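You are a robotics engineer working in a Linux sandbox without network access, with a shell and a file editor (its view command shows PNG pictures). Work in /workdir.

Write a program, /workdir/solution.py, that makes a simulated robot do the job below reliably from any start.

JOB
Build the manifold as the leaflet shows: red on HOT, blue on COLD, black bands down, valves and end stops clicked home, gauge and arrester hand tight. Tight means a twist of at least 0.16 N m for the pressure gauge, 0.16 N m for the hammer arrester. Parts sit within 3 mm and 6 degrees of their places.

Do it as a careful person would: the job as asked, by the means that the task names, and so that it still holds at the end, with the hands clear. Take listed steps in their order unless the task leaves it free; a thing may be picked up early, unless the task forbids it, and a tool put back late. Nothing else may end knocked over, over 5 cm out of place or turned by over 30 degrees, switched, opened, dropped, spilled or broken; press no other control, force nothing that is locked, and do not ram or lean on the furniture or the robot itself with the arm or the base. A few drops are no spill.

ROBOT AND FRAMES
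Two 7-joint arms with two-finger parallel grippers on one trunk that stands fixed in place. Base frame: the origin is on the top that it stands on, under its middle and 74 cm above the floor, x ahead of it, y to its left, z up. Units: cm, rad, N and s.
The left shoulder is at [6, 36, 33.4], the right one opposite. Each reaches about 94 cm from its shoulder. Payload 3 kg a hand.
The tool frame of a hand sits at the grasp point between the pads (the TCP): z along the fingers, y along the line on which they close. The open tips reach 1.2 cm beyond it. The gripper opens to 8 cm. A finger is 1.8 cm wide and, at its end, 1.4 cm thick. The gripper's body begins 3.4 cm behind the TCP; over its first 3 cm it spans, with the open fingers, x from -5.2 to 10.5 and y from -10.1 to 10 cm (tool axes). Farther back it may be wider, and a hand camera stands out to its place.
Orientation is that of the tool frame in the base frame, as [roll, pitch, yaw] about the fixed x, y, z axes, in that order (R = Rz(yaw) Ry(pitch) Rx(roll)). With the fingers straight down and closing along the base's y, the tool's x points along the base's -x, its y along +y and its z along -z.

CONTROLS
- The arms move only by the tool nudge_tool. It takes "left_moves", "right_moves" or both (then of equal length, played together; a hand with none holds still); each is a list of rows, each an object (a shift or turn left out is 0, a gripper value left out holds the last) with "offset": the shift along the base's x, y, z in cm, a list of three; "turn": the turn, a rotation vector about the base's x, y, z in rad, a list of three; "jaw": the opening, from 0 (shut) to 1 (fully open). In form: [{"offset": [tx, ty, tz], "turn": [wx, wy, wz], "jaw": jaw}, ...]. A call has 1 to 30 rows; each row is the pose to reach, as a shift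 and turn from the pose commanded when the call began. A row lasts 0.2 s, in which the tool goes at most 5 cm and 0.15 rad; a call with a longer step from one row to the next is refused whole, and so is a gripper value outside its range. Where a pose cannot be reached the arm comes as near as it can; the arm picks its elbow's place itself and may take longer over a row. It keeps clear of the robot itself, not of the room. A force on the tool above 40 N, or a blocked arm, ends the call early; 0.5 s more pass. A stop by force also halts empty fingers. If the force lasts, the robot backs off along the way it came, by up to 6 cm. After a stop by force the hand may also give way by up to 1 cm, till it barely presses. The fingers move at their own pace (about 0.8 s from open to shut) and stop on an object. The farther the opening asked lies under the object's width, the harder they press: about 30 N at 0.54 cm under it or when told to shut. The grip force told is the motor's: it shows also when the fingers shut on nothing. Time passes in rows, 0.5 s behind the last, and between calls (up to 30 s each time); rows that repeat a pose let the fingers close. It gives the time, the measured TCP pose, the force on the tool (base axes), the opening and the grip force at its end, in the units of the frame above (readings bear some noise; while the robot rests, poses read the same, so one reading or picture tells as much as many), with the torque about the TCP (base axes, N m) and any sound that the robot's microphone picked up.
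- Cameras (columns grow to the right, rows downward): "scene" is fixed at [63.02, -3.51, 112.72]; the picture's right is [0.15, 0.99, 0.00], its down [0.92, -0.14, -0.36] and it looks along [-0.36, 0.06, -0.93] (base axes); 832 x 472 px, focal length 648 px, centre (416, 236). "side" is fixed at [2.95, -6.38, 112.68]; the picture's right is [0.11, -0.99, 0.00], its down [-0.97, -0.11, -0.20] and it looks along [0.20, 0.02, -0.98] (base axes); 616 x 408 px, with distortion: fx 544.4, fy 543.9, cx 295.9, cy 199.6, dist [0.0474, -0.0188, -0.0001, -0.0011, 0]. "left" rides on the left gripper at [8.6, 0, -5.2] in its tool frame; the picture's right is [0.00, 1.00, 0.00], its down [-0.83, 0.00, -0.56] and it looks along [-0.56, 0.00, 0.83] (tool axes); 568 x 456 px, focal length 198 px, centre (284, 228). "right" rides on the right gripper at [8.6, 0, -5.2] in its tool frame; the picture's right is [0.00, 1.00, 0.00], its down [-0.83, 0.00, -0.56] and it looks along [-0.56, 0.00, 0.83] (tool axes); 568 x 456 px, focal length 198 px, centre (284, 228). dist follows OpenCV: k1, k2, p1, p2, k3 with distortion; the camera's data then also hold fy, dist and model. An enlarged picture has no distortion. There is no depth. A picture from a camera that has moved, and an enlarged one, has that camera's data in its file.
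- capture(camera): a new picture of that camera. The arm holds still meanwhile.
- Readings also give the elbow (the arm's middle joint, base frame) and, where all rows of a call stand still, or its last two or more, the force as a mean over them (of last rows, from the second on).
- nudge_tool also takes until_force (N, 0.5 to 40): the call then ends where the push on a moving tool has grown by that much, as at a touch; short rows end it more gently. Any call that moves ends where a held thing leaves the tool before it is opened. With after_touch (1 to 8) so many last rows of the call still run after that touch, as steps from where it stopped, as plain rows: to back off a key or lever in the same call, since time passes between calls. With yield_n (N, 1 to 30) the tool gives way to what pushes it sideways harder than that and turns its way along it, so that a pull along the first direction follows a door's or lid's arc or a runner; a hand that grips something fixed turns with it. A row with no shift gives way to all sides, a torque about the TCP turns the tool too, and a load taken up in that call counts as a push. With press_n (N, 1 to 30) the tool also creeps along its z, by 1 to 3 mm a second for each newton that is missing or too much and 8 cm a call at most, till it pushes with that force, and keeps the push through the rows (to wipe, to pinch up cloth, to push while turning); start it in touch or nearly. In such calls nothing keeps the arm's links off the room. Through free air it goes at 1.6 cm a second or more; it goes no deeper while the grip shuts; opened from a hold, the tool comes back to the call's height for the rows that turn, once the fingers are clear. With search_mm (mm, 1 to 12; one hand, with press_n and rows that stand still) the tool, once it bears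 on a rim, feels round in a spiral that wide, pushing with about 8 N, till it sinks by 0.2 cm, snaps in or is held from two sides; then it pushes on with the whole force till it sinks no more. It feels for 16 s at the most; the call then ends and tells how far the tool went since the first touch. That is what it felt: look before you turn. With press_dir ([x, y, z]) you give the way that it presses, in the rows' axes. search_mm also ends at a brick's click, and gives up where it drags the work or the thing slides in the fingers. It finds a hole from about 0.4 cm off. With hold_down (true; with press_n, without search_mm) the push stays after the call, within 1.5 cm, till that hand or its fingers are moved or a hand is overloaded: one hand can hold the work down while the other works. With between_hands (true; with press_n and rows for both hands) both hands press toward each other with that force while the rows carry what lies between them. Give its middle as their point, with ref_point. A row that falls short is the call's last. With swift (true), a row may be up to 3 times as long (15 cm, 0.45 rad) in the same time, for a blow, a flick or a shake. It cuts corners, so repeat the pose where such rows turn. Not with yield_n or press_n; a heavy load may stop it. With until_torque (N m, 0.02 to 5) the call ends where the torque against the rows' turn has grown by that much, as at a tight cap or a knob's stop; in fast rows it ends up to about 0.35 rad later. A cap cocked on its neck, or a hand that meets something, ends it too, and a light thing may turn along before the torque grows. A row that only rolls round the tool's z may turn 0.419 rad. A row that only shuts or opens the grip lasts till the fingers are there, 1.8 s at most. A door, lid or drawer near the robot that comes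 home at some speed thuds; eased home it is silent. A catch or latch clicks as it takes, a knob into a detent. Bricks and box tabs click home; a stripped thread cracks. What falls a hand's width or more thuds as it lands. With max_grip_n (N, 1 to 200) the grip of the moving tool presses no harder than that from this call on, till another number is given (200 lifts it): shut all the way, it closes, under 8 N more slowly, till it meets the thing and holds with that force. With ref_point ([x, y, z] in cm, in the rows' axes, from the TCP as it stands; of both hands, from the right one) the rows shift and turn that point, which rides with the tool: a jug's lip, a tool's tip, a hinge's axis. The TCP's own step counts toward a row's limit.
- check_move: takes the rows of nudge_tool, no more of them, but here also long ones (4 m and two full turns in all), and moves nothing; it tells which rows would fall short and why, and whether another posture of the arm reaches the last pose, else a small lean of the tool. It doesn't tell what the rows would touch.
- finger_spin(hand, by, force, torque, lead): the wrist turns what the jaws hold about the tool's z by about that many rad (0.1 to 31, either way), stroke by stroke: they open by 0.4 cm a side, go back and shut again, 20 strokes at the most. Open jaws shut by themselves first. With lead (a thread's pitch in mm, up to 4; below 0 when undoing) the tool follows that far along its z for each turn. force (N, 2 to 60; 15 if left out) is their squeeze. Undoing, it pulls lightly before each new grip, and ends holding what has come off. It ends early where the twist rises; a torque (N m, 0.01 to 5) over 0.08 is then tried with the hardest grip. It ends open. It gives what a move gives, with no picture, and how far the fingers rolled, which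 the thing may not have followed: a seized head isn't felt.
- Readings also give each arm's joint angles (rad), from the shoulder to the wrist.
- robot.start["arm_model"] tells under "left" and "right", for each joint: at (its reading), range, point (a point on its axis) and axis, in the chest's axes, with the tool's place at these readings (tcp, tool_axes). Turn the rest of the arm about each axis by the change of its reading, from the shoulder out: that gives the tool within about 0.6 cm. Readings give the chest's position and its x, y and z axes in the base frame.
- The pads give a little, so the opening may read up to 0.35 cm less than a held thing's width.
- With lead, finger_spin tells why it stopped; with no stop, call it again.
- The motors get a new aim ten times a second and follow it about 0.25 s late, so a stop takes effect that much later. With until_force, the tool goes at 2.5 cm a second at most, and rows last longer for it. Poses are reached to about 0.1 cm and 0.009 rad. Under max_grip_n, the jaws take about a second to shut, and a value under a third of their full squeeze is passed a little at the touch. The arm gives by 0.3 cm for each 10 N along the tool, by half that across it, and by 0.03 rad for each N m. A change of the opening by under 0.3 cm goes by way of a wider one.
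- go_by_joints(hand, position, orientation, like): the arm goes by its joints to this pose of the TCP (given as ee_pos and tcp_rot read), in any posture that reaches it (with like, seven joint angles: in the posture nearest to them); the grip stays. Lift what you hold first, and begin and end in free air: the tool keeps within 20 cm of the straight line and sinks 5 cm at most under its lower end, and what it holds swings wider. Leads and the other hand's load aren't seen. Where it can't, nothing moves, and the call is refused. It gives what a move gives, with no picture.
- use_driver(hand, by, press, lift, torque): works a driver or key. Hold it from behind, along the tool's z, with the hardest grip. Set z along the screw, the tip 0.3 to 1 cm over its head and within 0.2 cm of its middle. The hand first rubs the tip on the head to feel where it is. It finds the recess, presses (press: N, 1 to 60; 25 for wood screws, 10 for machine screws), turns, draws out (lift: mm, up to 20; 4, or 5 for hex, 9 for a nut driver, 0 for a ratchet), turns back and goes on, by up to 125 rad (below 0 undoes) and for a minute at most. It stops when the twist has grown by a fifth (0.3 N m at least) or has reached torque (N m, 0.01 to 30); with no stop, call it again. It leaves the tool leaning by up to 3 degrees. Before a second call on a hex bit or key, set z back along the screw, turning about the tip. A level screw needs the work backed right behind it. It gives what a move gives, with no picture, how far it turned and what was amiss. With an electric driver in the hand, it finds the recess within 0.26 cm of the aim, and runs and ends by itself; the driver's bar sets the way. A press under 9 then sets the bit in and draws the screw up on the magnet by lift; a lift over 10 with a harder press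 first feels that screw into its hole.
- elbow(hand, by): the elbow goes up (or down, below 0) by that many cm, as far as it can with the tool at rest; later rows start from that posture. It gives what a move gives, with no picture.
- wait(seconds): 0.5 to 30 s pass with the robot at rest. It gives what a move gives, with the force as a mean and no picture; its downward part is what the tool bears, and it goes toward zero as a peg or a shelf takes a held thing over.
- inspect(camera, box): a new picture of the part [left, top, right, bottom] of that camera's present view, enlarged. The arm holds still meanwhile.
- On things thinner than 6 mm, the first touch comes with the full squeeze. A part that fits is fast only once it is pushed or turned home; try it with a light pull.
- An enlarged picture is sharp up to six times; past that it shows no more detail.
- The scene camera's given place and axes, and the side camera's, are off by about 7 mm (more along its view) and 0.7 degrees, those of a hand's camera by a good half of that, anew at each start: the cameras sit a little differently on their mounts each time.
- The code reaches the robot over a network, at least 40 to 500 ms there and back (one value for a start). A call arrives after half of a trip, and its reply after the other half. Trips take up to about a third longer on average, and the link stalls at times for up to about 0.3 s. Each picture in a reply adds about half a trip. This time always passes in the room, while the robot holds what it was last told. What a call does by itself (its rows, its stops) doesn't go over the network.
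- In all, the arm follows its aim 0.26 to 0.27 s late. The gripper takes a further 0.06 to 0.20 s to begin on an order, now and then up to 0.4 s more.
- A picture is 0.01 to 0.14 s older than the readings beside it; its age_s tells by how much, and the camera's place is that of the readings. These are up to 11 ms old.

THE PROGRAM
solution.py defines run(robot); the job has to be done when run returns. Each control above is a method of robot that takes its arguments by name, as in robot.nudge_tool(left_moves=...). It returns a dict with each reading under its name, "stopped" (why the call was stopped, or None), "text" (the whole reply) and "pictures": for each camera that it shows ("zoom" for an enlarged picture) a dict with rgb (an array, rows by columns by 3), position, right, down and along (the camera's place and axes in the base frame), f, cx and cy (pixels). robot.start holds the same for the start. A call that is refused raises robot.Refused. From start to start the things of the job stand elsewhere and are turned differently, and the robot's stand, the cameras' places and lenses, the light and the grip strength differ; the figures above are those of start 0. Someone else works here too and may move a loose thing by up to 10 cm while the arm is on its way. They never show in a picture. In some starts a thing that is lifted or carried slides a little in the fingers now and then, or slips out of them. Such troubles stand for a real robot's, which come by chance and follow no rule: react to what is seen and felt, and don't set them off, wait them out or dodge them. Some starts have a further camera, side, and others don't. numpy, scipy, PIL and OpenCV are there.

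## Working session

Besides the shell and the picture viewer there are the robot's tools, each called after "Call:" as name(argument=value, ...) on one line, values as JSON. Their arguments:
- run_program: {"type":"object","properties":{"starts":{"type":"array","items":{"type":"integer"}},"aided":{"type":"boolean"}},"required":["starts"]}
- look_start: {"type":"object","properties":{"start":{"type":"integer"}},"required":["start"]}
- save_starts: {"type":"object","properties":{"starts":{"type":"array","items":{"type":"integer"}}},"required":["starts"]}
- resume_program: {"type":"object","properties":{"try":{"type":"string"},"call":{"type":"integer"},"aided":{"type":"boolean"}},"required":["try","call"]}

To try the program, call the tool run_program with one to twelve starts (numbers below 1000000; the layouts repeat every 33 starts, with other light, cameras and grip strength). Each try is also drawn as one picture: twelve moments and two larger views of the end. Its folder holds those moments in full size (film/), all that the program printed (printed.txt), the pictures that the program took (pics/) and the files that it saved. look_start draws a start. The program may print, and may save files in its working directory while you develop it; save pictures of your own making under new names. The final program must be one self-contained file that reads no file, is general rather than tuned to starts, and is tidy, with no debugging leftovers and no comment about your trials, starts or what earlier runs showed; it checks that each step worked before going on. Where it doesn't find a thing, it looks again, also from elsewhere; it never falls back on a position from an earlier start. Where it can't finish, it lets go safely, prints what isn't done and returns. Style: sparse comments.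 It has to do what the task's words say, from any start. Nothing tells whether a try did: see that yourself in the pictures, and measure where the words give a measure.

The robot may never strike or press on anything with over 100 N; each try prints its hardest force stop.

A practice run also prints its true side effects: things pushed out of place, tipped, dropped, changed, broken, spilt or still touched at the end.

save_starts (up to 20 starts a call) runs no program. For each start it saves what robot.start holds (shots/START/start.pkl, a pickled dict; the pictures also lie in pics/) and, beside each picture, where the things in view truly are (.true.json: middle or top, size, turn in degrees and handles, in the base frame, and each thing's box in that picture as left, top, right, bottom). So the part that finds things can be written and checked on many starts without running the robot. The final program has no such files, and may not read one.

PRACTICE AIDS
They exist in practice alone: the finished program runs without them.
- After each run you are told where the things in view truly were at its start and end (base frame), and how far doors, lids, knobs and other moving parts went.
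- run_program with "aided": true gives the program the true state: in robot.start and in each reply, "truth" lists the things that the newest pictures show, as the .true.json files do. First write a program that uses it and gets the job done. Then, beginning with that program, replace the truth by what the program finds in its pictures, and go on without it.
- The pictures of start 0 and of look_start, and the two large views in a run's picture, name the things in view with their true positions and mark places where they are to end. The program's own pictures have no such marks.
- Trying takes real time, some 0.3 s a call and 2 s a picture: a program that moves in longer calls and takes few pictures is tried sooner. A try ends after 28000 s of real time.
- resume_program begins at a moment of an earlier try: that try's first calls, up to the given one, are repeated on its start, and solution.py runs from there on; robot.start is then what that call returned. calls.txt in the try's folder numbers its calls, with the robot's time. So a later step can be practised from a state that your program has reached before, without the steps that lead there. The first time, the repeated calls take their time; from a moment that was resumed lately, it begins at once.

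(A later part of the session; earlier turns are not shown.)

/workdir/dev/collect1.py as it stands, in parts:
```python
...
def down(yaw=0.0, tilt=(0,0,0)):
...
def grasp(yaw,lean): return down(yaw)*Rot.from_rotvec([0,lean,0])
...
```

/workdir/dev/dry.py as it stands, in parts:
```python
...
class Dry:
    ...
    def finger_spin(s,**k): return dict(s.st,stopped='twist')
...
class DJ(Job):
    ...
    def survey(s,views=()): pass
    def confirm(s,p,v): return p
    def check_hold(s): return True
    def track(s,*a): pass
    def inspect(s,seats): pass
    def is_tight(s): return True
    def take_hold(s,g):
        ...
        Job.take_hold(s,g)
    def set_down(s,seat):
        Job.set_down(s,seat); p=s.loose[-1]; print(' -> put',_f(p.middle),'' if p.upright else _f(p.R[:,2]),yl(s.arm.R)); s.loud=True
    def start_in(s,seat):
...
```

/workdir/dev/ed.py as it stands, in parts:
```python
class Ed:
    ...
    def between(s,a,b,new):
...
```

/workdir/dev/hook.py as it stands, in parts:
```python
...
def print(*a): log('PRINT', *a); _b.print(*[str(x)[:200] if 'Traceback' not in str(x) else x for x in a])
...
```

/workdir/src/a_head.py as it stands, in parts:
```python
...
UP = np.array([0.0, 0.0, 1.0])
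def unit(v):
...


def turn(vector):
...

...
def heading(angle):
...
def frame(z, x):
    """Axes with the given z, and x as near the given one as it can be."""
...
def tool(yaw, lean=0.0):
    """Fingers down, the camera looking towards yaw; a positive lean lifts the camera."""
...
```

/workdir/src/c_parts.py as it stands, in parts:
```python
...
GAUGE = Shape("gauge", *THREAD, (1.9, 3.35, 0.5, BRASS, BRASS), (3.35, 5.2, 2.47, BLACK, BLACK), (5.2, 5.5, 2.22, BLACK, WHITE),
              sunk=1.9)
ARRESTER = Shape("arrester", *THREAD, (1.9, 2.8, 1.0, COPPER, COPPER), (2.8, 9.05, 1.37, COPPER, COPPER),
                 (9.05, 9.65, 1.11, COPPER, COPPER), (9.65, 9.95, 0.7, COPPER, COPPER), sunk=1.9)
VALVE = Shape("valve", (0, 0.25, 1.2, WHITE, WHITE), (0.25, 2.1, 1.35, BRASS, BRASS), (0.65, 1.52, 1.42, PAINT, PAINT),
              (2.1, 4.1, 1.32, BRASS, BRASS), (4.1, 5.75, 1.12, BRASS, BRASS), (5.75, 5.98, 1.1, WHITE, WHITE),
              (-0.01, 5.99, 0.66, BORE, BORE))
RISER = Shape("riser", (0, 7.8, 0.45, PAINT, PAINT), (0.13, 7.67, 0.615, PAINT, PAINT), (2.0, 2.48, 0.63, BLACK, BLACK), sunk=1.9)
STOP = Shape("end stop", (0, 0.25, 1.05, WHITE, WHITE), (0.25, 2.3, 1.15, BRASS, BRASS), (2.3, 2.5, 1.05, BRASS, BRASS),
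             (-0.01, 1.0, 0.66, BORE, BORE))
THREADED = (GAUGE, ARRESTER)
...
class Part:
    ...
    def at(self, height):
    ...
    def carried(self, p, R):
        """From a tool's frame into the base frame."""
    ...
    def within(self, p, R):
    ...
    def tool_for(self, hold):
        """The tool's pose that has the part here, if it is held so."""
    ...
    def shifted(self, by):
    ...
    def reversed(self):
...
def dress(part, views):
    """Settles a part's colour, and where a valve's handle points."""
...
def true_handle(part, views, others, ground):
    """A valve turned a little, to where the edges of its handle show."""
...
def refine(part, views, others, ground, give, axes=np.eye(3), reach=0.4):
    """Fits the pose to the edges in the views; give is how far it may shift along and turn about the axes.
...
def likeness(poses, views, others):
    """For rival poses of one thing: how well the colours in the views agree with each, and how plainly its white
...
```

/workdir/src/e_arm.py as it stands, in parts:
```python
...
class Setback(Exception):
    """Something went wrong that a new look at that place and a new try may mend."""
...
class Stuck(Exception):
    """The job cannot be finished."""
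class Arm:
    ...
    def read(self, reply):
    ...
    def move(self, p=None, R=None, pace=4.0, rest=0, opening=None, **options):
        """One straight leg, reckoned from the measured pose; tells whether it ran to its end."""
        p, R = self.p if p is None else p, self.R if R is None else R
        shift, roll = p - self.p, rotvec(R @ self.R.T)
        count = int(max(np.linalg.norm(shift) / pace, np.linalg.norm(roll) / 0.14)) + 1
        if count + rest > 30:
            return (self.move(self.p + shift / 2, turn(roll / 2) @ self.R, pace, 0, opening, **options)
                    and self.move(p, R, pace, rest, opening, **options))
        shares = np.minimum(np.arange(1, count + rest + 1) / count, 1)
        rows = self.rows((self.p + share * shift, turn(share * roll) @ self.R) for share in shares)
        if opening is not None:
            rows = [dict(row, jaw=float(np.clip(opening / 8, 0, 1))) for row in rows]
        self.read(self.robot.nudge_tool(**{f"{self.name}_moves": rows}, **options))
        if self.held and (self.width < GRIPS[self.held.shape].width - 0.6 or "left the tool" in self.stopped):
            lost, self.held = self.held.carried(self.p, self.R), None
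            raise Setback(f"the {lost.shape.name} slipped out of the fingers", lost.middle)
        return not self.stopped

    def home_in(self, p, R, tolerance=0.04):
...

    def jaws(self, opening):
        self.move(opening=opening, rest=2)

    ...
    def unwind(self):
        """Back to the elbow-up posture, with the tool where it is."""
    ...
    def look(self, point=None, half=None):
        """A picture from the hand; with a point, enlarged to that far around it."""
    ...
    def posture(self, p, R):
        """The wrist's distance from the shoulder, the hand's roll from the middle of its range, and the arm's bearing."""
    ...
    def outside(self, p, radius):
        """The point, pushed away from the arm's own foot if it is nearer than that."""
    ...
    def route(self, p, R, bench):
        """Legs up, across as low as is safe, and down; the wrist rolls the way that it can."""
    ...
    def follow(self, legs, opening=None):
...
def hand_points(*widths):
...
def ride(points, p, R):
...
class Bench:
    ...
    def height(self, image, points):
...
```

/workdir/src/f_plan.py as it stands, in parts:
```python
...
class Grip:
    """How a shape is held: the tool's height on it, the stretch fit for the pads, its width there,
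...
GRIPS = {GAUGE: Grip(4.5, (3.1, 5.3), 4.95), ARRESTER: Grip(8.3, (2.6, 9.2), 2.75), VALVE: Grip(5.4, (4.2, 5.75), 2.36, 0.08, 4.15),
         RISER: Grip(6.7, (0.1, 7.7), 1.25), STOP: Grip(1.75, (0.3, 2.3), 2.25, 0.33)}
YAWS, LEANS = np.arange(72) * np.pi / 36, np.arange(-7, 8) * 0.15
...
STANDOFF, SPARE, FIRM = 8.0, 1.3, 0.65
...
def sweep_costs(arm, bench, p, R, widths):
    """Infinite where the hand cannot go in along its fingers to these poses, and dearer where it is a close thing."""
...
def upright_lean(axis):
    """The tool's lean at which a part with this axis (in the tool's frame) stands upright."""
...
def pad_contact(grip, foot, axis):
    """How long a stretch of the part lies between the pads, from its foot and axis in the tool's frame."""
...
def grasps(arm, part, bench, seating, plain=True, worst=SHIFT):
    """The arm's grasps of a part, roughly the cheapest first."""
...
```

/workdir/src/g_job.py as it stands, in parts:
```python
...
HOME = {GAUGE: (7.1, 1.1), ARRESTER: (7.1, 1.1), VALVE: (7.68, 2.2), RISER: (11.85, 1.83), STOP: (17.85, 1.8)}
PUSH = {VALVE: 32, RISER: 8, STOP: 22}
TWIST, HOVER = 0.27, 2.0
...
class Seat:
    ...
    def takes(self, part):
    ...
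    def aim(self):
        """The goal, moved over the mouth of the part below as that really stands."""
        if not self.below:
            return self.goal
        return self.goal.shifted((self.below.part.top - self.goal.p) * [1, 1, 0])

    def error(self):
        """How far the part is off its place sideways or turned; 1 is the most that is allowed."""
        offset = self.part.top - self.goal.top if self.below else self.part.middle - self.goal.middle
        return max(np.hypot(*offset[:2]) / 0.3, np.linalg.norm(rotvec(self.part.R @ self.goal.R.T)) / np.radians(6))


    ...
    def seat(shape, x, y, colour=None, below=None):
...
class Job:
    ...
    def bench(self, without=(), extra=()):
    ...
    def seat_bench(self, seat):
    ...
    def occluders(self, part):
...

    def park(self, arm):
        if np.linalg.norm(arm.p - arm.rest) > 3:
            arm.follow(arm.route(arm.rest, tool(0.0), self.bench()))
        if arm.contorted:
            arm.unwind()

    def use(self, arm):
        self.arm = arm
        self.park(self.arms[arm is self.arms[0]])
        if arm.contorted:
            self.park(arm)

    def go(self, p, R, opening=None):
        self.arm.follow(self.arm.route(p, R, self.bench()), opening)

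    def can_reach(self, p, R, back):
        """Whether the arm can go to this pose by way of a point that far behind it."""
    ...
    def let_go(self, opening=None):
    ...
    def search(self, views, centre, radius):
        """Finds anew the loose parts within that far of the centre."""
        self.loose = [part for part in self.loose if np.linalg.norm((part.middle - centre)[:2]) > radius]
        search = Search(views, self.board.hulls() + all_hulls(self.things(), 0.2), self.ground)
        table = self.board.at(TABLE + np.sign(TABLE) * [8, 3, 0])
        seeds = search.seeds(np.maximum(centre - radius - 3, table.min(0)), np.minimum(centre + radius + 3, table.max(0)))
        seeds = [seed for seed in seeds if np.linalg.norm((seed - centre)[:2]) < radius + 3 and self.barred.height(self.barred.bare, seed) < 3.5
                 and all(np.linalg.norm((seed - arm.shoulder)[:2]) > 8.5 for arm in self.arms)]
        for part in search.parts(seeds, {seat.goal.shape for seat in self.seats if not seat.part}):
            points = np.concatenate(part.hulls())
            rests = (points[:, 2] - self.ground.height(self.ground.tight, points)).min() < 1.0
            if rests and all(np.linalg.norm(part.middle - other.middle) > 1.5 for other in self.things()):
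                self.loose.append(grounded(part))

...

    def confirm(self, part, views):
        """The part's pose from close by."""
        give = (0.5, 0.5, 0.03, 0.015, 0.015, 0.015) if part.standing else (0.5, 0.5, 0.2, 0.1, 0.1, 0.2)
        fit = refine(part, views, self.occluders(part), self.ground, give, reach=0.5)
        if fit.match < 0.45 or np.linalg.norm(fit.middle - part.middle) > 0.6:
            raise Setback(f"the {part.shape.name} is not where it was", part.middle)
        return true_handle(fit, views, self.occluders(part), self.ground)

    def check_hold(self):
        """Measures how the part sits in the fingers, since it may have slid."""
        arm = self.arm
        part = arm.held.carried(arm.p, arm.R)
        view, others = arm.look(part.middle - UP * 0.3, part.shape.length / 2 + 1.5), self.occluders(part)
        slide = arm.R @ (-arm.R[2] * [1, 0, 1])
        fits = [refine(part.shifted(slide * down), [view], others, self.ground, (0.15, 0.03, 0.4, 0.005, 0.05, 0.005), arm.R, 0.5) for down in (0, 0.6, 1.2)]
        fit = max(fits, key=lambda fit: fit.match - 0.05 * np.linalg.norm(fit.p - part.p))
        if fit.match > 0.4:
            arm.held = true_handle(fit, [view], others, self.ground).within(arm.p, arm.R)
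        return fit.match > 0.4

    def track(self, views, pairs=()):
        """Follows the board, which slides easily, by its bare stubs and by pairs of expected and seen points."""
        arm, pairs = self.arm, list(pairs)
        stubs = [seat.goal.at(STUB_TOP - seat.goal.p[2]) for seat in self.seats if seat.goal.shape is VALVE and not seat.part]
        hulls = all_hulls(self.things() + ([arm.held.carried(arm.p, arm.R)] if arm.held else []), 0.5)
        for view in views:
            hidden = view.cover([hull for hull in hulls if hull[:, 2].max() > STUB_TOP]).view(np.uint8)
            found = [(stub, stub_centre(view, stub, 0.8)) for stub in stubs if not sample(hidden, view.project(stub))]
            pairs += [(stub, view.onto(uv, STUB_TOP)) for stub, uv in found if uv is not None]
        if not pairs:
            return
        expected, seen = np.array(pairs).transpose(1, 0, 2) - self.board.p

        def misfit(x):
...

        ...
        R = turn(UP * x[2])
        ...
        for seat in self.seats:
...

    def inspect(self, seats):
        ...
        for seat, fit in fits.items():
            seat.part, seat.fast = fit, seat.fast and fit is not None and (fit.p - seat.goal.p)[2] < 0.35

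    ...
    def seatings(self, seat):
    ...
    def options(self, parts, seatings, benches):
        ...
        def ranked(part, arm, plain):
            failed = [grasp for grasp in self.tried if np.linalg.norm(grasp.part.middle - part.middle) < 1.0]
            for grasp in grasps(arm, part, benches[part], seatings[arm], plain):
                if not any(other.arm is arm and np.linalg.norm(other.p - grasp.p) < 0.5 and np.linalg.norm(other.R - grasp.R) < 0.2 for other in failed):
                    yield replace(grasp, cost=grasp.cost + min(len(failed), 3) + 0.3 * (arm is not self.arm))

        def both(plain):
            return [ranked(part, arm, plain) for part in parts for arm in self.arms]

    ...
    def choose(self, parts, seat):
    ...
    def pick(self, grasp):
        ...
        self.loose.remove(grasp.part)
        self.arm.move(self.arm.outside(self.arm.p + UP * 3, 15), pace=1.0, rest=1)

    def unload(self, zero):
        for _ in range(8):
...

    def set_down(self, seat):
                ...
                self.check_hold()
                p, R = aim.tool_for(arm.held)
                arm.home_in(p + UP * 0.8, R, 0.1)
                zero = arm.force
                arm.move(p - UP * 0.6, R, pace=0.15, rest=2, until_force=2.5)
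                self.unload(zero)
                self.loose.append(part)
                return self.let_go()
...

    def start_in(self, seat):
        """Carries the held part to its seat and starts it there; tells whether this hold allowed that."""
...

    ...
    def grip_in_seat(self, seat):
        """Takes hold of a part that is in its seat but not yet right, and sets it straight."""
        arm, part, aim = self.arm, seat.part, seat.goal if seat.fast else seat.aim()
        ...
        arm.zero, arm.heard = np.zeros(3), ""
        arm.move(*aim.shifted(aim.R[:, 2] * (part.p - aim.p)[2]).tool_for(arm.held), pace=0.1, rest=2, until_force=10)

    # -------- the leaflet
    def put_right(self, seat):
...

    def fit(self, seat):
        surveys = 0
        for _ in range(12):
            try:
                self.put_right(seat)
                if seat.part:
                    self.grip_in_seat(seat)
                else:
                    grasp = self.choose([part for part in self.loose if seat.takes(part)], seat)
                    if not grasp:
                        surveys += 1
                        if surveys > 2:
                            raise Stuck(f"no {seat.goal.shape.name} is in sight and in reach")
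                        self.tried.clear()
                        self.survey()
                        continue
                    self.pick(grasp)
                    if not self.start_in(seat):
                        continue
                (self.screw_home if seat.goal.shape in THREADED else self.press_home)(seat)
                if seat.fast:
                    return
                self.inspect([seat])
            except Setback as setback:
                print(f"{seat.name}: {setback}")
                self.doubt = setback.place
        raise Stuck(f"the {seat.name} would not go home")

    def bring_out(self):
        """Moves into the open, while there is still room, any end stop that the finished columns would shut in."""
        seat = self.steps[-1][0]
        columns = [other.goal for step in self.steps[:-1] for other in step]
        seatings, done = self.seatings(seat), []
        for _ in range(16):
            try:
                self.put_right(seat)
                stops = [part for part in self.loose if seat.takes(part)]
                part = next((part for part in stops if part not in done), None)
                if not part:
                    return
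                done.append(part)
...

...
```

```bash
cd /workdir; cat > /tmp/s.py <<'E'
exec(open('/workdir/dev/lib.py').read())
import re
for s in (1,5,7,0,8):
    seen=0
    for l in open(f'/workdir/runs/029_start{s}/printed.txt'):
        m=re.search(r'cannot follow (\w+) ([-\d.,]+) y([-\d.]+) l([-\d.]+) roll [-\d.]+ (.*)',l)
        if m:
            p=np.array(m[2].split(','),float); R=tool(float(m[3]),float(m[4])); other=np.array([6,-36 if m[1]=='left' else 36,0])
            w=re.search(r'\((?:row \d+: )?([^;]*); short by ([\d.]+)',m[5])
            seen+=1
            if seen%6==1 and seen<45: print(s,m[1],p,m[3],m[4],[round(np.linalg.norm((p-b*R[:,2]-other)[:2]),1) for b in (0,12,20.7)],w and w.groups(), re.search(r"row ([\d, ]+)",m[5])[1])
E
python3 /tmp/s.py; grep -c "cannot follow" runs/029_start*/printed.txt; grep -h "GRASP left end" runs/029_start*/printed.txt | awk -F'[(,]' '$3<-10' | cut -c1-120
```

```text
1 left [  4.13 -19.05   1.75] -2.44 0.15 [np.float64(17.1), np.float64(16.1), np.float64(15.5)] ('the arm would meet the other arm', '1.6') 3, 4, 5 
1 left [  4.13 -19.05   1.75] -1.92 0.15 [np.float64(17.1), np.float64(15.5), np.float64(14.3)] ('the arm would meet the other arm', '2.3') 3, 4, 5 
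1 left [  4.13 -19.05   1.75] -1.40 0.15 [np.float64(17.1), np.float64(15.3), np.float64(14.0)] ('the arm would meet the other arm', '1.4') 3, 4, 5 
1 left [  4.13 -19.05   1.75] -0.87 0.15 [np.float64(17.1), np.float64(15.6), np.float64(14.6)] ('the arm would meet the other arm', '0.3') 3, 4, 5 
1 left [ 18.2  -21.25   2.65] -2.09 0.15 [np.float64(19.1), np.float64(17.4), np.float64(16.1)] ('the arm would meet the other arm', '14.2') 4, 5 
1 left [ 18.2  -21.25   2.65] -1.83 0.15 [np.float64(19.1), np.float64(17.5), np.float64(16.4)] ('the arm would meet the other arm', '1.2') 3, 4 
1 left [ 18.2  -21.25   2.65] -1.57 0.15 [np.float64(19.1), np.float64(17.8), np.float64(16.9)] ('the arm would meet the other arm', '3.3') 3 
1 left [  4.15 -19.06   1.75] -2.27 0.15 [np.float64(17.0), np.float64(15.9), np.float64(15.1)] ('the arm would meet the other arm', '5.0') 3, 4, 5 
5 left [ 11.16 -21.3    1.75] -2.27 0.00 [np.float64(15.6), np.float64(15.6), np.float64(15.6)] ('the arm would meet the other arm', '28.0') 4, 5 
5 left [ 11.16 -21.3    1.75] -2.01 0.00 [np.float64(15.6), np.float64(15.6), np.float64(15.6)] ('the arm would meet the other arm', '28.2') 4, 5 
5 left [ 11.16 -21.3    1.75] -1.75 0.00 [np.float64(15.6), np.float64(15.6), np.float64(15.6)] ('the arm would meet the other arm', '29.8') 4, 5 
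5 left [ 11.16 -21.3    1.75] -1.48 0.00 [np.float64(15.6), np.float64(15.6), np.float64(15.6)] ('the arm would meet the other arm', '31.1') 4, 5 
5 left [ 11.16 -21.3    1.75] -1.22 0.00 [np.float64(15.6), np.float64(15.6), np.float64(15.6)] ('the arm would meet the other arm', '31.8') 3, 4 
5 left [ 11.16 -21.3    1.75] -0.96 0.00 [np.float64(15.6), np.float64(15.6), np.float64(15.6)] ('the arm would meet the other arm', '0.3') 2, 3, 4 
5 left [ 11.16 -21.3    1.75] 2.44 0.00 [np.float64(15.6), np.float64(15.6), np.float64(15.6)] ('the arm would meet the other arm', '0.8') 3, 4, 5 
5 left [ 11.21 -21.34   1.75] -2.18 0.00 [np.float64(15.6), np.float64(15.6), np.float64(15.6)] ('the arm would meet the other arm', '28.2') 4, 5 
7 left [  7.04 -22.94   1.75] -2.36 0.00 [np.float64(13.1), np.float64(13.1), np.float64(13.1)] ('the arm would meet the other arm', '0.3') 3, 4, 5 
7 left [  7.04 -22.94   1.75] -2.01 0.00 [np.float64(13.1), np.float64(13.1), np.float64(13.1)] ('the arm would meet the other arm', '32.1') 4, 5 
7 left [  7.04 -22.94   1.75] -1.66 0.00 [np.float64(13.1), np.float64(13.1), np.float64(13.1)] ('the arm would meet the other arm', '0.3') 3, 4, 5 
7 left [  7.04 -22.94   1.75] -3.05 0.00 [np.float64(13.1), np.float64(13.1), np.float64(13.1)] ('the arm would meet the other arm', '2.0') 3, 4, 5 
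7 left [  7.04 -22.94   1.75] 2.97 0.00 [np.float64(13.1), np.float64(13.1), np.float64(13.1)] ('the arm would meet the other arm', '2.2') 3, 4, 5 
7 left [  7.04 -22.94   1.75] -0.96 0.00 [np.float64(13.1), np.float64(13.1), np.float64(13.1)] ('the arm would meet the other arm', '1.9') 2, 3, 4 
7 left [  7.04 -22.94   1.75] 2.36 0.00 [np.float64(13.1), np.float64(13.1), np.float64(13.1)] ('the arm would meet the other arm', '3.0') 3, 4, 5 
7 left [  7.05 -22.97   1.75] -2.44 0.00 [np.float64(13.1), np.float64(13.1), np.float64(13.1)] ('the arm would meet the other arm', '0.3') 3, 4, 5 
0 left [ 10.5  -19.37   3.46] -1.57 0.25 [np.float64(17.2), np.float64(14.4), np.float64(12.4)] ('the arm would meet the other arm', '26.6') 3, 4 
runs/029_start0/printed.txt:6
runs/029_start1/printed.txt:120
runs/029_start10/printed.txt:0
runs/029_start2/printed.txt:0
runs/029_start3/printed.txt:0
runs/029_start4/printed.txt:0
runs/029_start5/printed.txt:120
runs/029_start6/printed.txt:24
runs/029_start7/printed.txt:120
runs/029_start8/printed.txt:0
runs/029_start9/printed.txt:0
[916 1545 1852] GRASP left end(17.59,-23.45,0.90 m0.72) y-2.18 l0.00 cost 2.3 open 3.5
[950 1597 1903] GRASP left end(11.81,-14.21,0.00 m0.82) y-1.57 l0.30 cost 2.5 open 3.5
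```

```bash
cd /workdir; grep -n "joints\|unwind\|->" runs/029_start6/printed.txt | cut -c1-170 | tail -22; grep -n "GRASP\|fell short\|Stopped\|out of re" runs/029_start6/printed.txt | tail -32 | cut -c1-250 | head -14; for s in 0 1 2 3 4 5 7 8 9 10; do echo $s $(grep -c "  joints" runs/029_start$s/printed.txt) $(grep -c "unwind" runs/029_start$s/printed.txt) $(grep -c "out of re" runs/029_start$s/printed.txt); done
```

```text
5:[122 215 207]   joints left 0.07,-0.43,0.93,2.94,0.65,0.57,-1.15 27.77,12.81,14.59 y-1.52 l0.01 roll 0.08
148:[931 1706 2142]   joints right 0.57,-0.29,-0.94,2.48,-0.07,1.26,0.43 40.38,-47.47,23.96 y-0.70 l0.45 roll -1.12
149:[936 1714 2149]   joints right 0.99,-1.03,-0.83,2.82,-0.72,1.26,-1.34 36.33,-31.50,28.03 y2.09 l-0.00 roll 1.16
150:[940 1718 2153]   joints right 1.46,-0.78,-1.23,2.56,-0.85,1.08,-1.96 46.40,-27.51,23.96 y2.79 l0.00 roll 1.80
151:[944 1722 2156]   joints right 1.33,-0.87,-1.12,2.53,-0.82,1.22,-2.04 46.43,-31.54,28.00 y2.79 l0.00 roll 1.90
152:[958 1746 2174]   joints right 1.98,-0.66,-0.91,2.73,-0.64,0.96,-2.25 22.41,-3.35,24.11 y-2.45 l0.00 roll 1.94
153:[962 1750 2178]   joints right 2.48,-0.34,-1.81,2.20,-0.43,0.90,-2.21 49.60,-4.53,23.92 y3.14 l0.00 roll 1.73
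154:[966 1754 2181]   joints right 2.66,-0.49,-1.89,1.95,-0.53,1.09,-2.49 53.51,-0.56,28.05 y-2.79 l0.00 roll 2.06
157:[994 1802 2222]   joints right 1.96,-0.55,-1.48,3.02,-0.54,0.69,1.01 17.77,-16.95,9.00 y0.12 l0.45 roll -1.49
3:[108 192 184] GRASP left gau(41.99,26.48,0.90 m0.85) y-1.05 l0.00 cost 0.9 open 6.2
12:[146 390 454] GRASP left arr(47.30,38.12,0.90 m0.80) y-0.70 l0.00 cost 0.1 open 4.0
22:[197 608 711] GRASP left rval(31.52,25.02,0.90 m0.73) y-1.13 l0.30 cost 1.4 open 3.7
28:[239 668 800] GRASP left rval(31.47,38.99,0.90 m0.61) y-0.61 l0.45 cost 1.8 open 3.7
34:[285 736 912] GRASP left rval(24.04,38.98,0.90 m0.67) y-0.61 l0.75 cost 4.2 open 3.7
44:[336 810 1012] GRASP left bval(31.51,32.03,0.90 m0.72) y-0.09 l0.45 cost 1.9 open 3.7
53:[370 862 1116] GRASP left bval(24.07,25.02,0.90 m0.67) y-0.79 l0.60 cost 2.7 open 3.7
59:[411 920 1205] GRASP left bval(24.03,32.01,0.90 m0.65) y-0.87 l0.75 cost 3.5 open 3.7
71:[468 1011 1302] GRASP right rris(37.50,-20.47,0.90 m0.89) y1.22 l0.00 cost 0.8 open 2.5
76:[504 1064 1397] GRASP right rris(44.98,-34.50,0.90 m0.88) y0.87 l0.00 cost 0.0 open 2.5
81:[536 1113 1454] GRASP right rris(37.50,-34.46,0.90 m0.86) y0.87 l0.15 cost 0.5 open 2.5
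89:[587 1184 1536] GRASP right bris(44.98,-20.45,0.90 m0.84) y1.13 l0.00 cost 0.5 open 2.5
95:[617 1244 1602] GRASP right bris(45.02,-27.50,0.90 m0.86) y0.96 l0.00 cost 0.0 open 2.5
100:[650 1294 1646] GRASP right bris(37.49,-27.49,0.90 m0.87) y1.05 l0.00 cost 0.3 open 2.5
0 14 1 0
1 10 0 0
2 10 0 0
3 25 3 0
4 6 0 0
5 9 1 0
7 3 0 1
8 6 0 2
9 5 0 0
10 5 0 0
```

```bash
cd /workdir; sed -n "147,166p" runs/029_start6/printed.txt | cut -c1-330; tail -5 runs/029_start6/printed.txt | cut -c1-250
```

```text
[928 1702 2138] search 13.63,-17.32,2.00 14 views 107 3 [0, 0, 0, 0, 1] end(12.71,-17.15,0.89 ax 1.00,-0.08,0.02 m0.73) missing ['end stop 2 on COLD', 'end stop 3 on COLD']
[931 1706 2142]   joints right 0.57,-0.29,-0.94,2.48,-0.07,1.26,0.43 40.38,-47.47,23.96 y-0.70 l0.45 roll -1.12
[936 1714 2149]   joints right 0.99,-1.03,-0.83,2.82,-0.72,1.26,-1.34 36.33,-31.50,28.03 y2.09 l-0.00 roll 1.16
[940 1718 2153]   joints right 1.46,-0.78,-1.23,2.56,-0.85,1.08,-1.96 46.40,-27.51,23.96 y2.79 l0.00 roll 1.80
[944 1722 2156]   joints right 1.33,-0.87,-1.12,2.53,-0.82,1.22,-2.04 46.43,-31.54,28.00 y2.79 l0.00 roll 1.90
[958 1746 2174]   joints right 1.98,-0.66,-0.91,2.73,-0.64,0.96,-2.25 22.41,-3.35,24.11 y-2.45 l0.00 roll 1.94
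[962 1750 2178]   joints right 2.48,-0.34,-1.81,2.20,-0.43,0.90,-2.21 49.60,-4.53,23.92 y3.14 l0.00 roll 1.73
[966 1754 2181]   joints right 2.66,-0.49,-1.89,1.95,-0.53,1.09,-2.49 53.51,-0.56,28.05 y-2.79 l0.00 roll 2.06
[987 1783 2207] search 32.50,-1.49,0.00 60 views 110 12 [0, 0, 0, 0, 2] end(12.12,47.89,0.87 ax 1.00,-0.07,0.02 m0.74) end(12.81,-17.16,1.10 ax 0.99,-0.08,0.11 m0.71) missing []
[991 1796 2218] GRASP right end(12.81,-17.16,1.10 ax 0.99,-0.08,0.11 m0.71) y0.12 l0.45 cost 27.7 open 3.5
[994 1802 2222]   joints right 1.96,-0.55,-1.48,3.02,-0.54,0.69,1.01 17.77,-16.95,9.00 y0.12 l0.45 roll -1.49
[998 1808 2227]   confirm v123 -0.06,-0.00,-0.22 m0.65
[999 1810 2228]   held end(0.99,0.00,1.24 ax -0.84,-0.00,-0.54 m0.65) w 2.24
[1000 1812 2232]    right hand out of re row 3 (row 3: the arm would meet the robot's body; short by 0.9 cm and 0.0 rad) 2.71,-0.43,-2.13,3.03,-0.34,0.36,0.83 14.24,-17.23,2.86 y0.14 l0.52 roll -1.54
[1000 1812 2232]   start_in end stop 2 on COLD False -14.83,-15.97,-15.59 F -0.22,-0.17,-0.57
[1000 1812 2232] set_down
[1001 1812 2237]   cannot follow right 24.58,-33.78,2.55 y0.79 l0.57 roll -0.30 ["row 1, 2, 3 (row 1: the arm would meet the robot's body; short by 17.2 cm and 0.0 rad; another posture of the "] 2.71,-0.43,-2.13,3.03,-0.34,0.36,0.83
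[1002 1812 2238]   cannot follow right 24.68,-24.03,2.55 y-0.26 l0.57 roll -1.43 ["row 1, 2 (row 1: the arm would meet the robot's body; short by 17.2 cm and 0.0 rad; another posture of the arm"] 2.71,-0.43,-2.13,3.03,-0.34,0.36,0.83
[1003 1812 2239]   cannot follow right 28.61,-36.10,2.55 y-0.52 l0.57 roll -1.19 ["row 1, 2, 3, 4, 5 (row 1: the arm would meet the robot's body; short by 17.2 cm and 0.0 rad; another posture o"] 2.71,-0.43,-2.13,3.03,-0.34,0.36,0.83
[1004 1812 2240]   cannot follow right 28.52,-38.19,2.55 y-1.05 l0.57 roll -1.52 ["row 1, 2, 3, 4, 5 (row 1: the arm would meet the robot's body; short by 17.2 cm and 0.0 rad; another posture o"] 2.71,-0.43,-2.13,3.03,-0.34,0.36,0.83
[1023 1826 2263]    right hand out of re row 1 (row 1: the arm would meet the robot's body; short by 3.8 cm and 0.035 rad) 2.71,-0.43,-2.13,3.03,-0.34,0.36,0.83 14.24,-17.22,2.86 y0.14 l0.51 roll -1.54
[1024 1827 2264]    right hand out of re row 1 (row 1: the arm would meet the robot's body; short by 3.9 cm and 0.035 rad) 2.71,-0.43,-2.13,3.03,-0.34,0.36,0.83 14.24,-17.22,2.86 y0.14 l0.51 roll -1.54
Stopped: the right arm fell short
Not done: end stop 2 on COLD, end stop 3 on COLD
[1024 1827 2264] end
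```

```bash
cd /workdir; cp -r src /tmp/src_ctx7_before; cat > /tmp/e.py <<'E'
exec(open('/workdir/dev/ed.py').read())
e=Ed('c_')
e('''        """The best standing, upside-down or lying pose of the shape near the seed."""
        rng, best = self.random, []
        for rise in (1, 0) if shape in (RISER, ARRESTER) else (1, 0, -1):
            count = 60 if rise else 300
            axes = heading(rng.uniform(0, 7, count)) * (1 - abs(rise)) + UP * rise
''','''        """The best standing, upside-down or lying pose of the shape near the seed."""
        rng, best = self.random, []
        for rise in {GAUGE: (1, 0.48, 0, -1), ARRESTER: (1, 0), RISER: (1, 0)}.get(shape, (1, 0, -1)):
            flat = np.sqrt(1 - rise ** 2)
            count = 300 if flat else 60
            axes = heading(rng.uniform(0, 7, count)) * flat + UP * rise
''')
e('''            rest = shape.length / 2 if rise else shape.radius
''','''            rest = np.max((shape.length / 2 - shape.stack[:, :2]) * rise + shape.stack[:, 2:3] * flat)
''')
e("jitter[1] * (1 - abs(rise)) * 2","jitter[1] * flat * 2")
e("0.04 * (rise > 0)","0.04 * (rise == 1)")
e('''    return dress(max(fits, key=lambda fit: fit.match + 0.05 * fit.upright), views)
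''','''    agreement, contrast = likeness(fits, views, others)
    sunk = [max(-fit.gap(ground) - fit.shape.sunk - 0.25, 0) for fit in fits]
    return dress(fits[np.argmax([fit.match + 0.05 * fit.upright for fit in fits] + agreement + 0.5 * contrast - sunk)], views)
''')
e('''    def hulls(self, grow=0.0):
''','''    def gap(self, ground):
        points = np.concatenate(self.hulls())
        return (points[:, 2] - ground.height(ground.tight, points)).min()

    def hulls(self, grow=0.0):
''')
e=Ed('e_')
e('''        """For each tool pose, how far points that ride with the tool stay from the zone kept free round the arm's foot."""
        margins, near = np.full(len(p), 9.0), np.linalg.norm((p - self.shoulder)[:, :2], axis=1) < 28
        x, y, z = np.moveaxis(ride(points, p[near] - self.shoulder * [1, 1, 0], R[near]), -1, 0)
''','''        """For each tool pose, how far points that ride with the tool stay from the zones kept free round the arms' feet."""
        offset = p - np.where(p[:, 1:2] * self.side > 0, self.shoulder, self.neighbour) * [1, 1, 0]
        margins, near = np.full(len(p), 9.0), np.linalg.norm(offset[:, :2], axis=1) < 28
        x, y, z = np.moveaxis(ride(points, offset[near], R[near]), -1, 0)
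''')
e('''        self.side = np.sign(self.shoulder[1])
''','''        self.side, self.neighbour = np.sign(self.shoulder[1]), self.shoulder * [1, -1, 1]
''')
e('''        limits = [(np.abs(roll), 2.1, 2.7), (-distance, -25, -20.5), (distance, 62, 71), (-self.side * p[..., 1], 0, 24), (-bend, 0.1, 0.5)]
''','''        nearest = np.minimum(distance, np.linalg.norm(centre - STANDOFF * R[..., 2] - self.shoulder, axis=-1) + 0.5)
        apart = np.linalg.norm((p - 20.7 * R[..., 2] - self.neighbour)[..., :2], axis=-1)
        limits = [(np.abs(roll), 2.1, 2.7), (-nearest, -25.5, -22), (distance, 62, 71), (-self.side * p[..., 1], 0, 24), (-bend, 0.1, 0.5),
                  (-apart, -23, -17)]
''')
e.between('    def outside(self, p, radius):','    def route(','''    def outside(self, p, R, radius):
        """The point, pushed away from the arm's own foot till it is that far off and the elbow is not shut."""
        steps = p + np.outer(np.arange(0, 30, 0.5), unit((p - self.shoulder) * [1, 1, 0]))
        return steps[np.argmax((np.linalg.norm((steps - self.shoulder)[:, :2], axis=1) >= radius) & (self.posture(steps, R)[0] > 22.3))]

''')
e('''            up, over = ((self.outside(np.r_[q[:2], max(q[2], height)], 17), Q) for q, Q in ends)
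''','''            up, over = ((self.outside(np.r_[q[:2], max(q[2], height)], Q, 17), Q) for q, Q in ends)
''')
e('''            middle = self.outside((up[0] + over[0]) / 2, min(nearest + 8, 30))
            legs = [up, (middle, tool(yaw + half_turn, np.arcsin((self.R[2, 0] + R[2, 0]) / 2))), over]
''','''            middle = self.outside((up[0] + over[0]) / 2, halfway, min(nearest + 8, 30))
            legs = [up, (middle, halfway), over]
''')
e('''        points = np.concatenate([hand_points(self.width), *self.held.hulls()])''','''        halfway = tool(yaw + half_turn, np.arcsin((self.R[2, 0] + R[2, 0]) / 2))
        points = np.concatenate([hand_points(self.width), *self.held.hulls()])''')
e('''WRIST = np.array(''','''STANDOFF = 8.0
WRIST = np.array(''')
e('''    @property
    def contorted(self):
        return abs(self.joints[2]) > 1.0 or abs(self.joints[4]) > 2.0
''','''    @property
    def contortion(self):
        return max(abs(self.joints[2]), abs(self.joints[4]) / 2)
''')
e=Ed('f_')
e("STANDOFF, SPARE, FIRM = 8.0, 1.3, 0.65","SPARE, FIRM = 1.3, 0.5")
e("contact > FIRM + 0.1","contact > FIRM + 0.25")
e("GAUGE: Grip(4.5,","GAUGE: Grip(4.3,"); e("ARRESTER: Grip(8.3,","ARRESTER: Grip(7.5,"); e("RISER: Grip(6.7,","RISER: Grip(5.9,")
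e('''    return ndi.maximum_filter1d(cost.reshape(len(LEANS), -1), 3, mode="wrap")
''','''    return with_leeway(cost.reshape(len(LEANS), -1), goal.shape)


def with_leeway(cost, shape):
    """The cost by yaw, with room to either side, and for a thread room to turn it clockwise."""
    return np.max([np.roll(cost, k, -1) for k in range(-1, 14 if shape in THREADED else 2)], 0)
''')
E
python3 /tmp/e.py; cat dev/ed.py
```

```text
class Ed:
    def __init__(s,name):
        import glob
        s.p=glob.glob(f'/workdir/src/{name}*.py')[0]; s.s=open(s.p).read()
    def __call__(s,a,b,n=1):
        assert s.s.count(a)>=1,('MISSING',a)
        assert n==0 or s.s.count(a)==n,('COUNT',s.s.count(a),a)
        s.s=s.s.replace(a,b); open(s.p,'w').write(s.s)
    def between(s,a,b,new):
        i=s.s.index(a); j=s.s.index(b,i+len(a)) if b else len(s.s)
        s.s=s.s[:i]+new+s.s[j:]; open(s.p,'w').write(s.s)
```

```bash
cd /workdir; cat > /tmp/e.py <<'E'
exec(open('/workdir/dev/ed.py').read())
e=Ed('e_')
e('''    def jaws(self, opening):
''','''    def lower(self, p, R, above, below):
        """Goes down with care, squares up that far above the pose and goes on to below it; tells whether it met nothing."""
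        self.zero = self.force
        if self.move(p + UP * above, R, pace=0.5, until_force=3):
            self.home_in(p + UP * above, R)
            self.zero = self.force
            self.move(p - UP * below, R, pace=0.15, rest=2, until_force=3)
        return not self.stopped

    def press(self, force, p=None, R=None, rest=4, **options):
        self.move(p, R, rest=rest, press_n=force, press_dir=[0, 0, -1], **options)

    def unload(self):
        for _ in range(8):
            load = self.force - self.zero
            if np.linalg.norm(load) < 1.2:
                break
            self.move(self.p + np.clip(load * [0.015, 0.015, 0.025], -0.4, 0.4), rest=2)

    def is_caught(self):
        """Whether the held part stays put against a light pull."""
        self.unload()
        before = self.p
        self.move(before + UP * 0.35, pace=0.1, rest=2)
        pull, rise = (self.zero - self.force)[2], (self.p - before)[2]
        self.move(self.p - UP * 0.35, rest=2)
        return pull > 5 and rise < 0.2

    def jaws(self, opening):
''')
e('''    @property
    def contortion(self):''','''    @property
    def load(self):
        """The held part, in the base frame."""
        return self.held.carried(self.p, self.R)

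    @property
    def contortion(self):''')
e("lost, self.held = self.held.carried(self.p, self.R), None","lost, self.held = self.load, None")
e('''            load = self.force - self.zero
            if np.linalg.norm(load) < 1.2:
                break
            self.move(self.p + np.clip(load * [''','''            push = self.force - self.zero
            if np.linalg.norm(push) < 1.2:
                break
            self.move(self.p + np.clip(push * [''')
e=Ed('g_')
e('''        if not self.below:
            return self.goal
''','''        if not (self.below and self.below.part):
            return self.goal
''')
e.between('    def park(self, arm):','    def go(self','''    def park(self, arm):
        away = np.linalg.norm(arm.p - arm.rest) > 3
        if away:
            arm.follow(arm.route(arm.rest, tool(0.0), self.bench()))
        if arm.contortion > (0.4 if away else 1.0):
            arm.unwind()

    def use(self, arm):
        self.arm = arm
        self.park(self.arms[arm is self.arms[0]])
        if arm.contortion > 1.0:
            self.park(arm)

''')
e('''            points = np.concatenate(part.hulls())
            rests = (points[:, 2] - self.ground.height(self.ground.tight, points)).min() < 1.0
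            if rests and all(''','''            if part.gap(self.ground) < 1.0 and all(''')
e.between('    def confirm(self, part, views):','    def track(','''    def confirm(self, part, views):
        """The part's pose from close by."""
        others = self.occluders(part)
        give = (0.5, 0.5, 0.03, 0.015, 0.015, 0.015) if part.standing else (0.5, 0.5, 0.2, 0.1, 0.1, 0.2)
        fit = refine(part, views, others, self.ground, give, reach=0.5)
        if fit.match < 0.45 or np.linalg.norm(fit.middle - part.middle) > 0.6:
            raise Setback(f"the {part.shape.name} is not where it was", part.middle)
        if part.shape in (RISER, STOP) and part in self.loose and np.diff(likeness([fit, fit.reversed()], views, others)[1]) > 0.35:
            self.loose[self.loose.index(part)] = fit.reversed()
            raise Setback(f"the {part.shape.name} is the other way round")
        return true_handle(fit, views, others, self.ground)

    def check_hold(self):
        """Measures how the part sits in the fingers, since it may have slid down."""
        arm, part = self.arm, self.arm.load
        view, others = arm.look(part.middle - UP * 0.5, part.shape.length / 2 + 1.7), self.occluders(part)
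        axes = frame(arm.R @ (arm.R[2] * [1, 0, 1]), np.cross(arm.R[:, 1], UP))
        fits = [refine(part.shifted(-slide * axes[:, 2]), [view], others, self.ground, (0.08, 0.03, 0.3, 0.005, 0.05, 0.005), axes)
                for slide in (0, 0.6, 1.2, 1.8)]
        agreement, contrast = likeness(fits, [view], others)
        scores = [fit.match - np.abs((fit.middle - part.middle) @ axes) @ [2, 0, 0.1] for fit in fits] + agreement + 0.3 * contrast
        fit = fits[np.argmax(scores)]
        if fit.match > 0.4:
            arm.held = true_handle(fit, [view], others, self.ground).within(arm.p, arm.R)
        return fit.match > 0.4

''')
e("([arm.held.carried(arm.p, arm.R)] if arm.held else [])","([arm.load] if arm.held else [])")
e.between('''            failed = [grasp for grasp in self.tried''','''        def both(plain)''','''            for grasp in grasps(arm, part, benches[part], seatings[arm], plain):
                failed = [other for other in self.tried if other.arm is arm and np.linalg.norm(other.part.middle - part.middle) < 1.0]
                if not any(np.linalg.norm(other.p - grasp.p) < 0.8 and np.linalg.norm(other.R - grasp.R) < 0.3 for other in failed):
                    yield replace(grasp, cost=grasp.cost + len(failed) + 0.3 * (arm is not self.arm))

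''')
e("self.arm.outside(self.arm.p + UP * 3, 15)","self.arm.p + UP * 3")
e.between('    def unload(self, zero):','    def set_down(','')
e('''                p, R = aim.tool_for(arm.held)
                arm.home_in(p + UP * 0.8, R, 0.1)
                zero = arm.force
                arm.move(p - UP * 0.6, R, pace=0.15, rest=2, until_force=2.5)
                self.unload(zero)
''','''                arm.lower(*aim.tool_for(arm.held), 0.6, 0.8)
                arm.unload()
''')
e.between('    def start_in(self, seat):','    def is_tight(','''    def insert(self, seat):
        """Carries the held part to its seat and gets it caught there; tells whether that worked."""
        arm, shape, aim = self.arm, seat.goal.shape, seat.aim()
        grip, depth = GRIPS[shape], HOME[shape][1]
        spins = turn(np.outer([0.0] if shape is VALVE else YAWS, UP))
        R = spins @ aim.R @ arm.held.R.T
        cost = with_leeway(sweep_costs(arm, self.seat_bench(seat), aim.p - R @ arm.held.p, R, [grip.width + SPARE]), shape)

        def pose(spin, rise=0.0):
            return replace(seat.aim(), R=spin @ seat.goal.R).shifted(UP * rise).tool_for(arm.held)

        def fit_to_insert():
            return abs(upright_lean(arm.held.R[:, 2])) < 1.12 and pad_contact(grip, arm.held.p, arm.held.R[:, 2]) > FIRM

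        choices = [spins[k] for k in np.argsort(cost)[:24:3] if np.isfinite(cost[k]) and fit_to_insert()]
        spin = next((spin for spin in choices if self.can_reach(*pose(spin), UP * (depth + HOVER))), None)
        if spin is None:
            return False
        self.go(*pose(spin, depth + HOVER))
        for rim in (depth - 0.25, depth - 0.7):
            if not seat.below:
                self.track([arm.look()])
            if not (self.check_hold() and fit_to_insert()):
                break
            arm.heard = ""
            if not arm.lower(*pose(spin, rim), depth + 0.4 - rim, 0.45):
                arm.press(3)
                if seat.gap(arm.load) > rim:
                    arm.press(9, rest=10, search_mm=3.5)
            if seat.gap(arm.load) < depth - 0.25 and self.catch(seat):
                return True
            arm.move(arm.p + UP * (depth + 0.4 - seat.gap(arm.load)), pace=0.3)
            arm.move(*pose(spin, depth + HOVER), pace=1.0, rest=2)
        return False

    def catch(self, seat):
        return self.start_thread() if seat.goal.shape in THREADED else self.press_home(seat)

    def press_home(self, seat):
        """Pushes in short steps, giving way to the side so that nothing jams or ends up crooked."""
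        arm, shape = self.arm, seat.goal.shape
        for _ in range(30):
            push = arm.force - arm.zero
            if seat.fast or "snap" in arm.heard or push[2] > PUSH[shape] or seat.gap(arm.load) < -1.0:
                break
            arm.move(arm.p + np.clip(0.015 * push, -0.1, 0.1) * [1, 1, 0] - UP * 0.2, rest=2)
        bottomed = push[2] > PUSH[shape] and abs(seat.gap(arm.load)) < 0.5
        arm.unload()
        return seat.fast or "snap" in arm.heard or bottomed and (shape is not VALVE or arm.is_caught())

    def start_thread(self):
        """Turns the part under a light push till its thread takes."""
        arm, roll = self.arm, turn(-0.35 * UP)
        for _ in range(3):
            arm.press(3)
            arm.press(3, arm.load.p + roll @ (arm.p - arm.load.p), roll @ arm.R, rest=2)
            if arm.is_caught():
                return True
        return False

    def screw_home(self, seat):
        """Spins a started part tight; one that is held askew is only let go, to be taken anew."""
        arm, hold = self.arm, self.arm.held
        seat.part, opening = arm.load, arm.width + SPARE
        arm.unload()
        if np.abs(hold.R[0, 2]) < 0.04 and abs(hold.at(GRIPS[hold.shape].height)[0]) < 0.15:
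            arm.held, middle = None, arm.R
            for _ in range(9):
                arm.read(self.robot.finger_spin(hand=arm.name, by=2 * np.pi, lead=1.4, torque=TWIST))
                if "no room" in arm.stopped:
                    arm.move(R=middle)
                elif "nothing" in arm.stopped:
                    break
                elif arm.stopped and self.is_tight():
                    seat.part, seat.fast = seat.goal, True
                    break
        self.let_go(opening)

''')
e('''    def error(self):
''','''    def gap(self, part):
        """How far the part's foot is over its home."""
        return part.p[2] - self.goal.p[2]

    def error(self):
''')
e("(fit.p - seat.goal.p)[2] < 0.35","seat.gap(fit) < 0.35")
e('''"""Takes hold of a part that is in its seat but not yet right, and sets it straight."""''','''"""Takes hold of a part that is in its seat but not yet right, sets it straight and gets it caught, or else lifts it out."""''')
e('''aim.R[:, 2] * (part.p - aim.p)[2]).tool_for(arm.held), pace=0.1, rest=2, until_force=10)
''','''UP * seat.gap(part)).tool_for(arm.held), pace=0.1, rest=2, until_force=10)
        if part.shape in THREADED and arm.is_caught() or self.catch(seat):
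            return True
        seat.part, seat.fast = None, False
        arm.move(arm.p + UP * (HOME[part.shape][1] + 1), pace=0.3)
        return False
''')
e.between('    def fit(self, seat):','    def bring_out(','''    def fit(self, seat):
        surveys = 0
        for _ in range(14):
            try:
                self.put_right(seat)
                if seat.below and not seat.below.fast:
                    self.fit(seat.below)
                    self.inspect([seat.below])
                elif seat.part:
                    self.make_fast(seat, self.grip_in_seat(seat))
                elif grasp := self.choose([part for part in self.loose if seat.takes(part)], seat):
                    self.pick(grasp)
                    self.make_fast(seat, self.insert(seat))
                elif surveys < 3:
                    surveys += 1
                    self.tried.clear()
                    self.inspect([seat])
                    self.survey()
                else:
                    raise Stuck(f"no {seat.goal.shape.name} is in sight and in reach")
                if seat.fast and self.doubt is None:
                    return
            except Setback as setback:
                print(f"{seat.name}: {setback}")
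                self.doubt = setback.place
        raise Stuck(f"the {seat.name} would not go home")

    def make_fast(self, seat, caught):
        """Finishes with a part that is caught in its seat; any other is put down for a new try."""
        if not caught:
            self.set_down(seat)
            if seat.below:
                self.inspect([seat.below])
        elif seat.goal.shape in THREADED:
            self.screw_home(seat)
            if not seat.fast:
                self.inspect([seat])
        else:
            seat.part, seat.fast = seat.aim(), True
            self.let_go()

''')
E
python3 /tmp/e.py; grep -n "contorted\|start_in\|self.unload\|held.carried(arm.p" src/*.py dev/hook.py dev/dry.py | cut -c1-170
```

```text
src/e_arm.py:94:        self.unload()
dev/hook.py:52:_wrap(Job, 'start_in', after=lambda s, r, seat: log('  start_in', seat.name, r, _foot(s, seat), 'F', _f(s.arm.force - s.arm.zero)))
dev/dry.py:31:    def start_in(s,seat):
dev/dry.py:32:        r=Job.start_in(s,seat)
```

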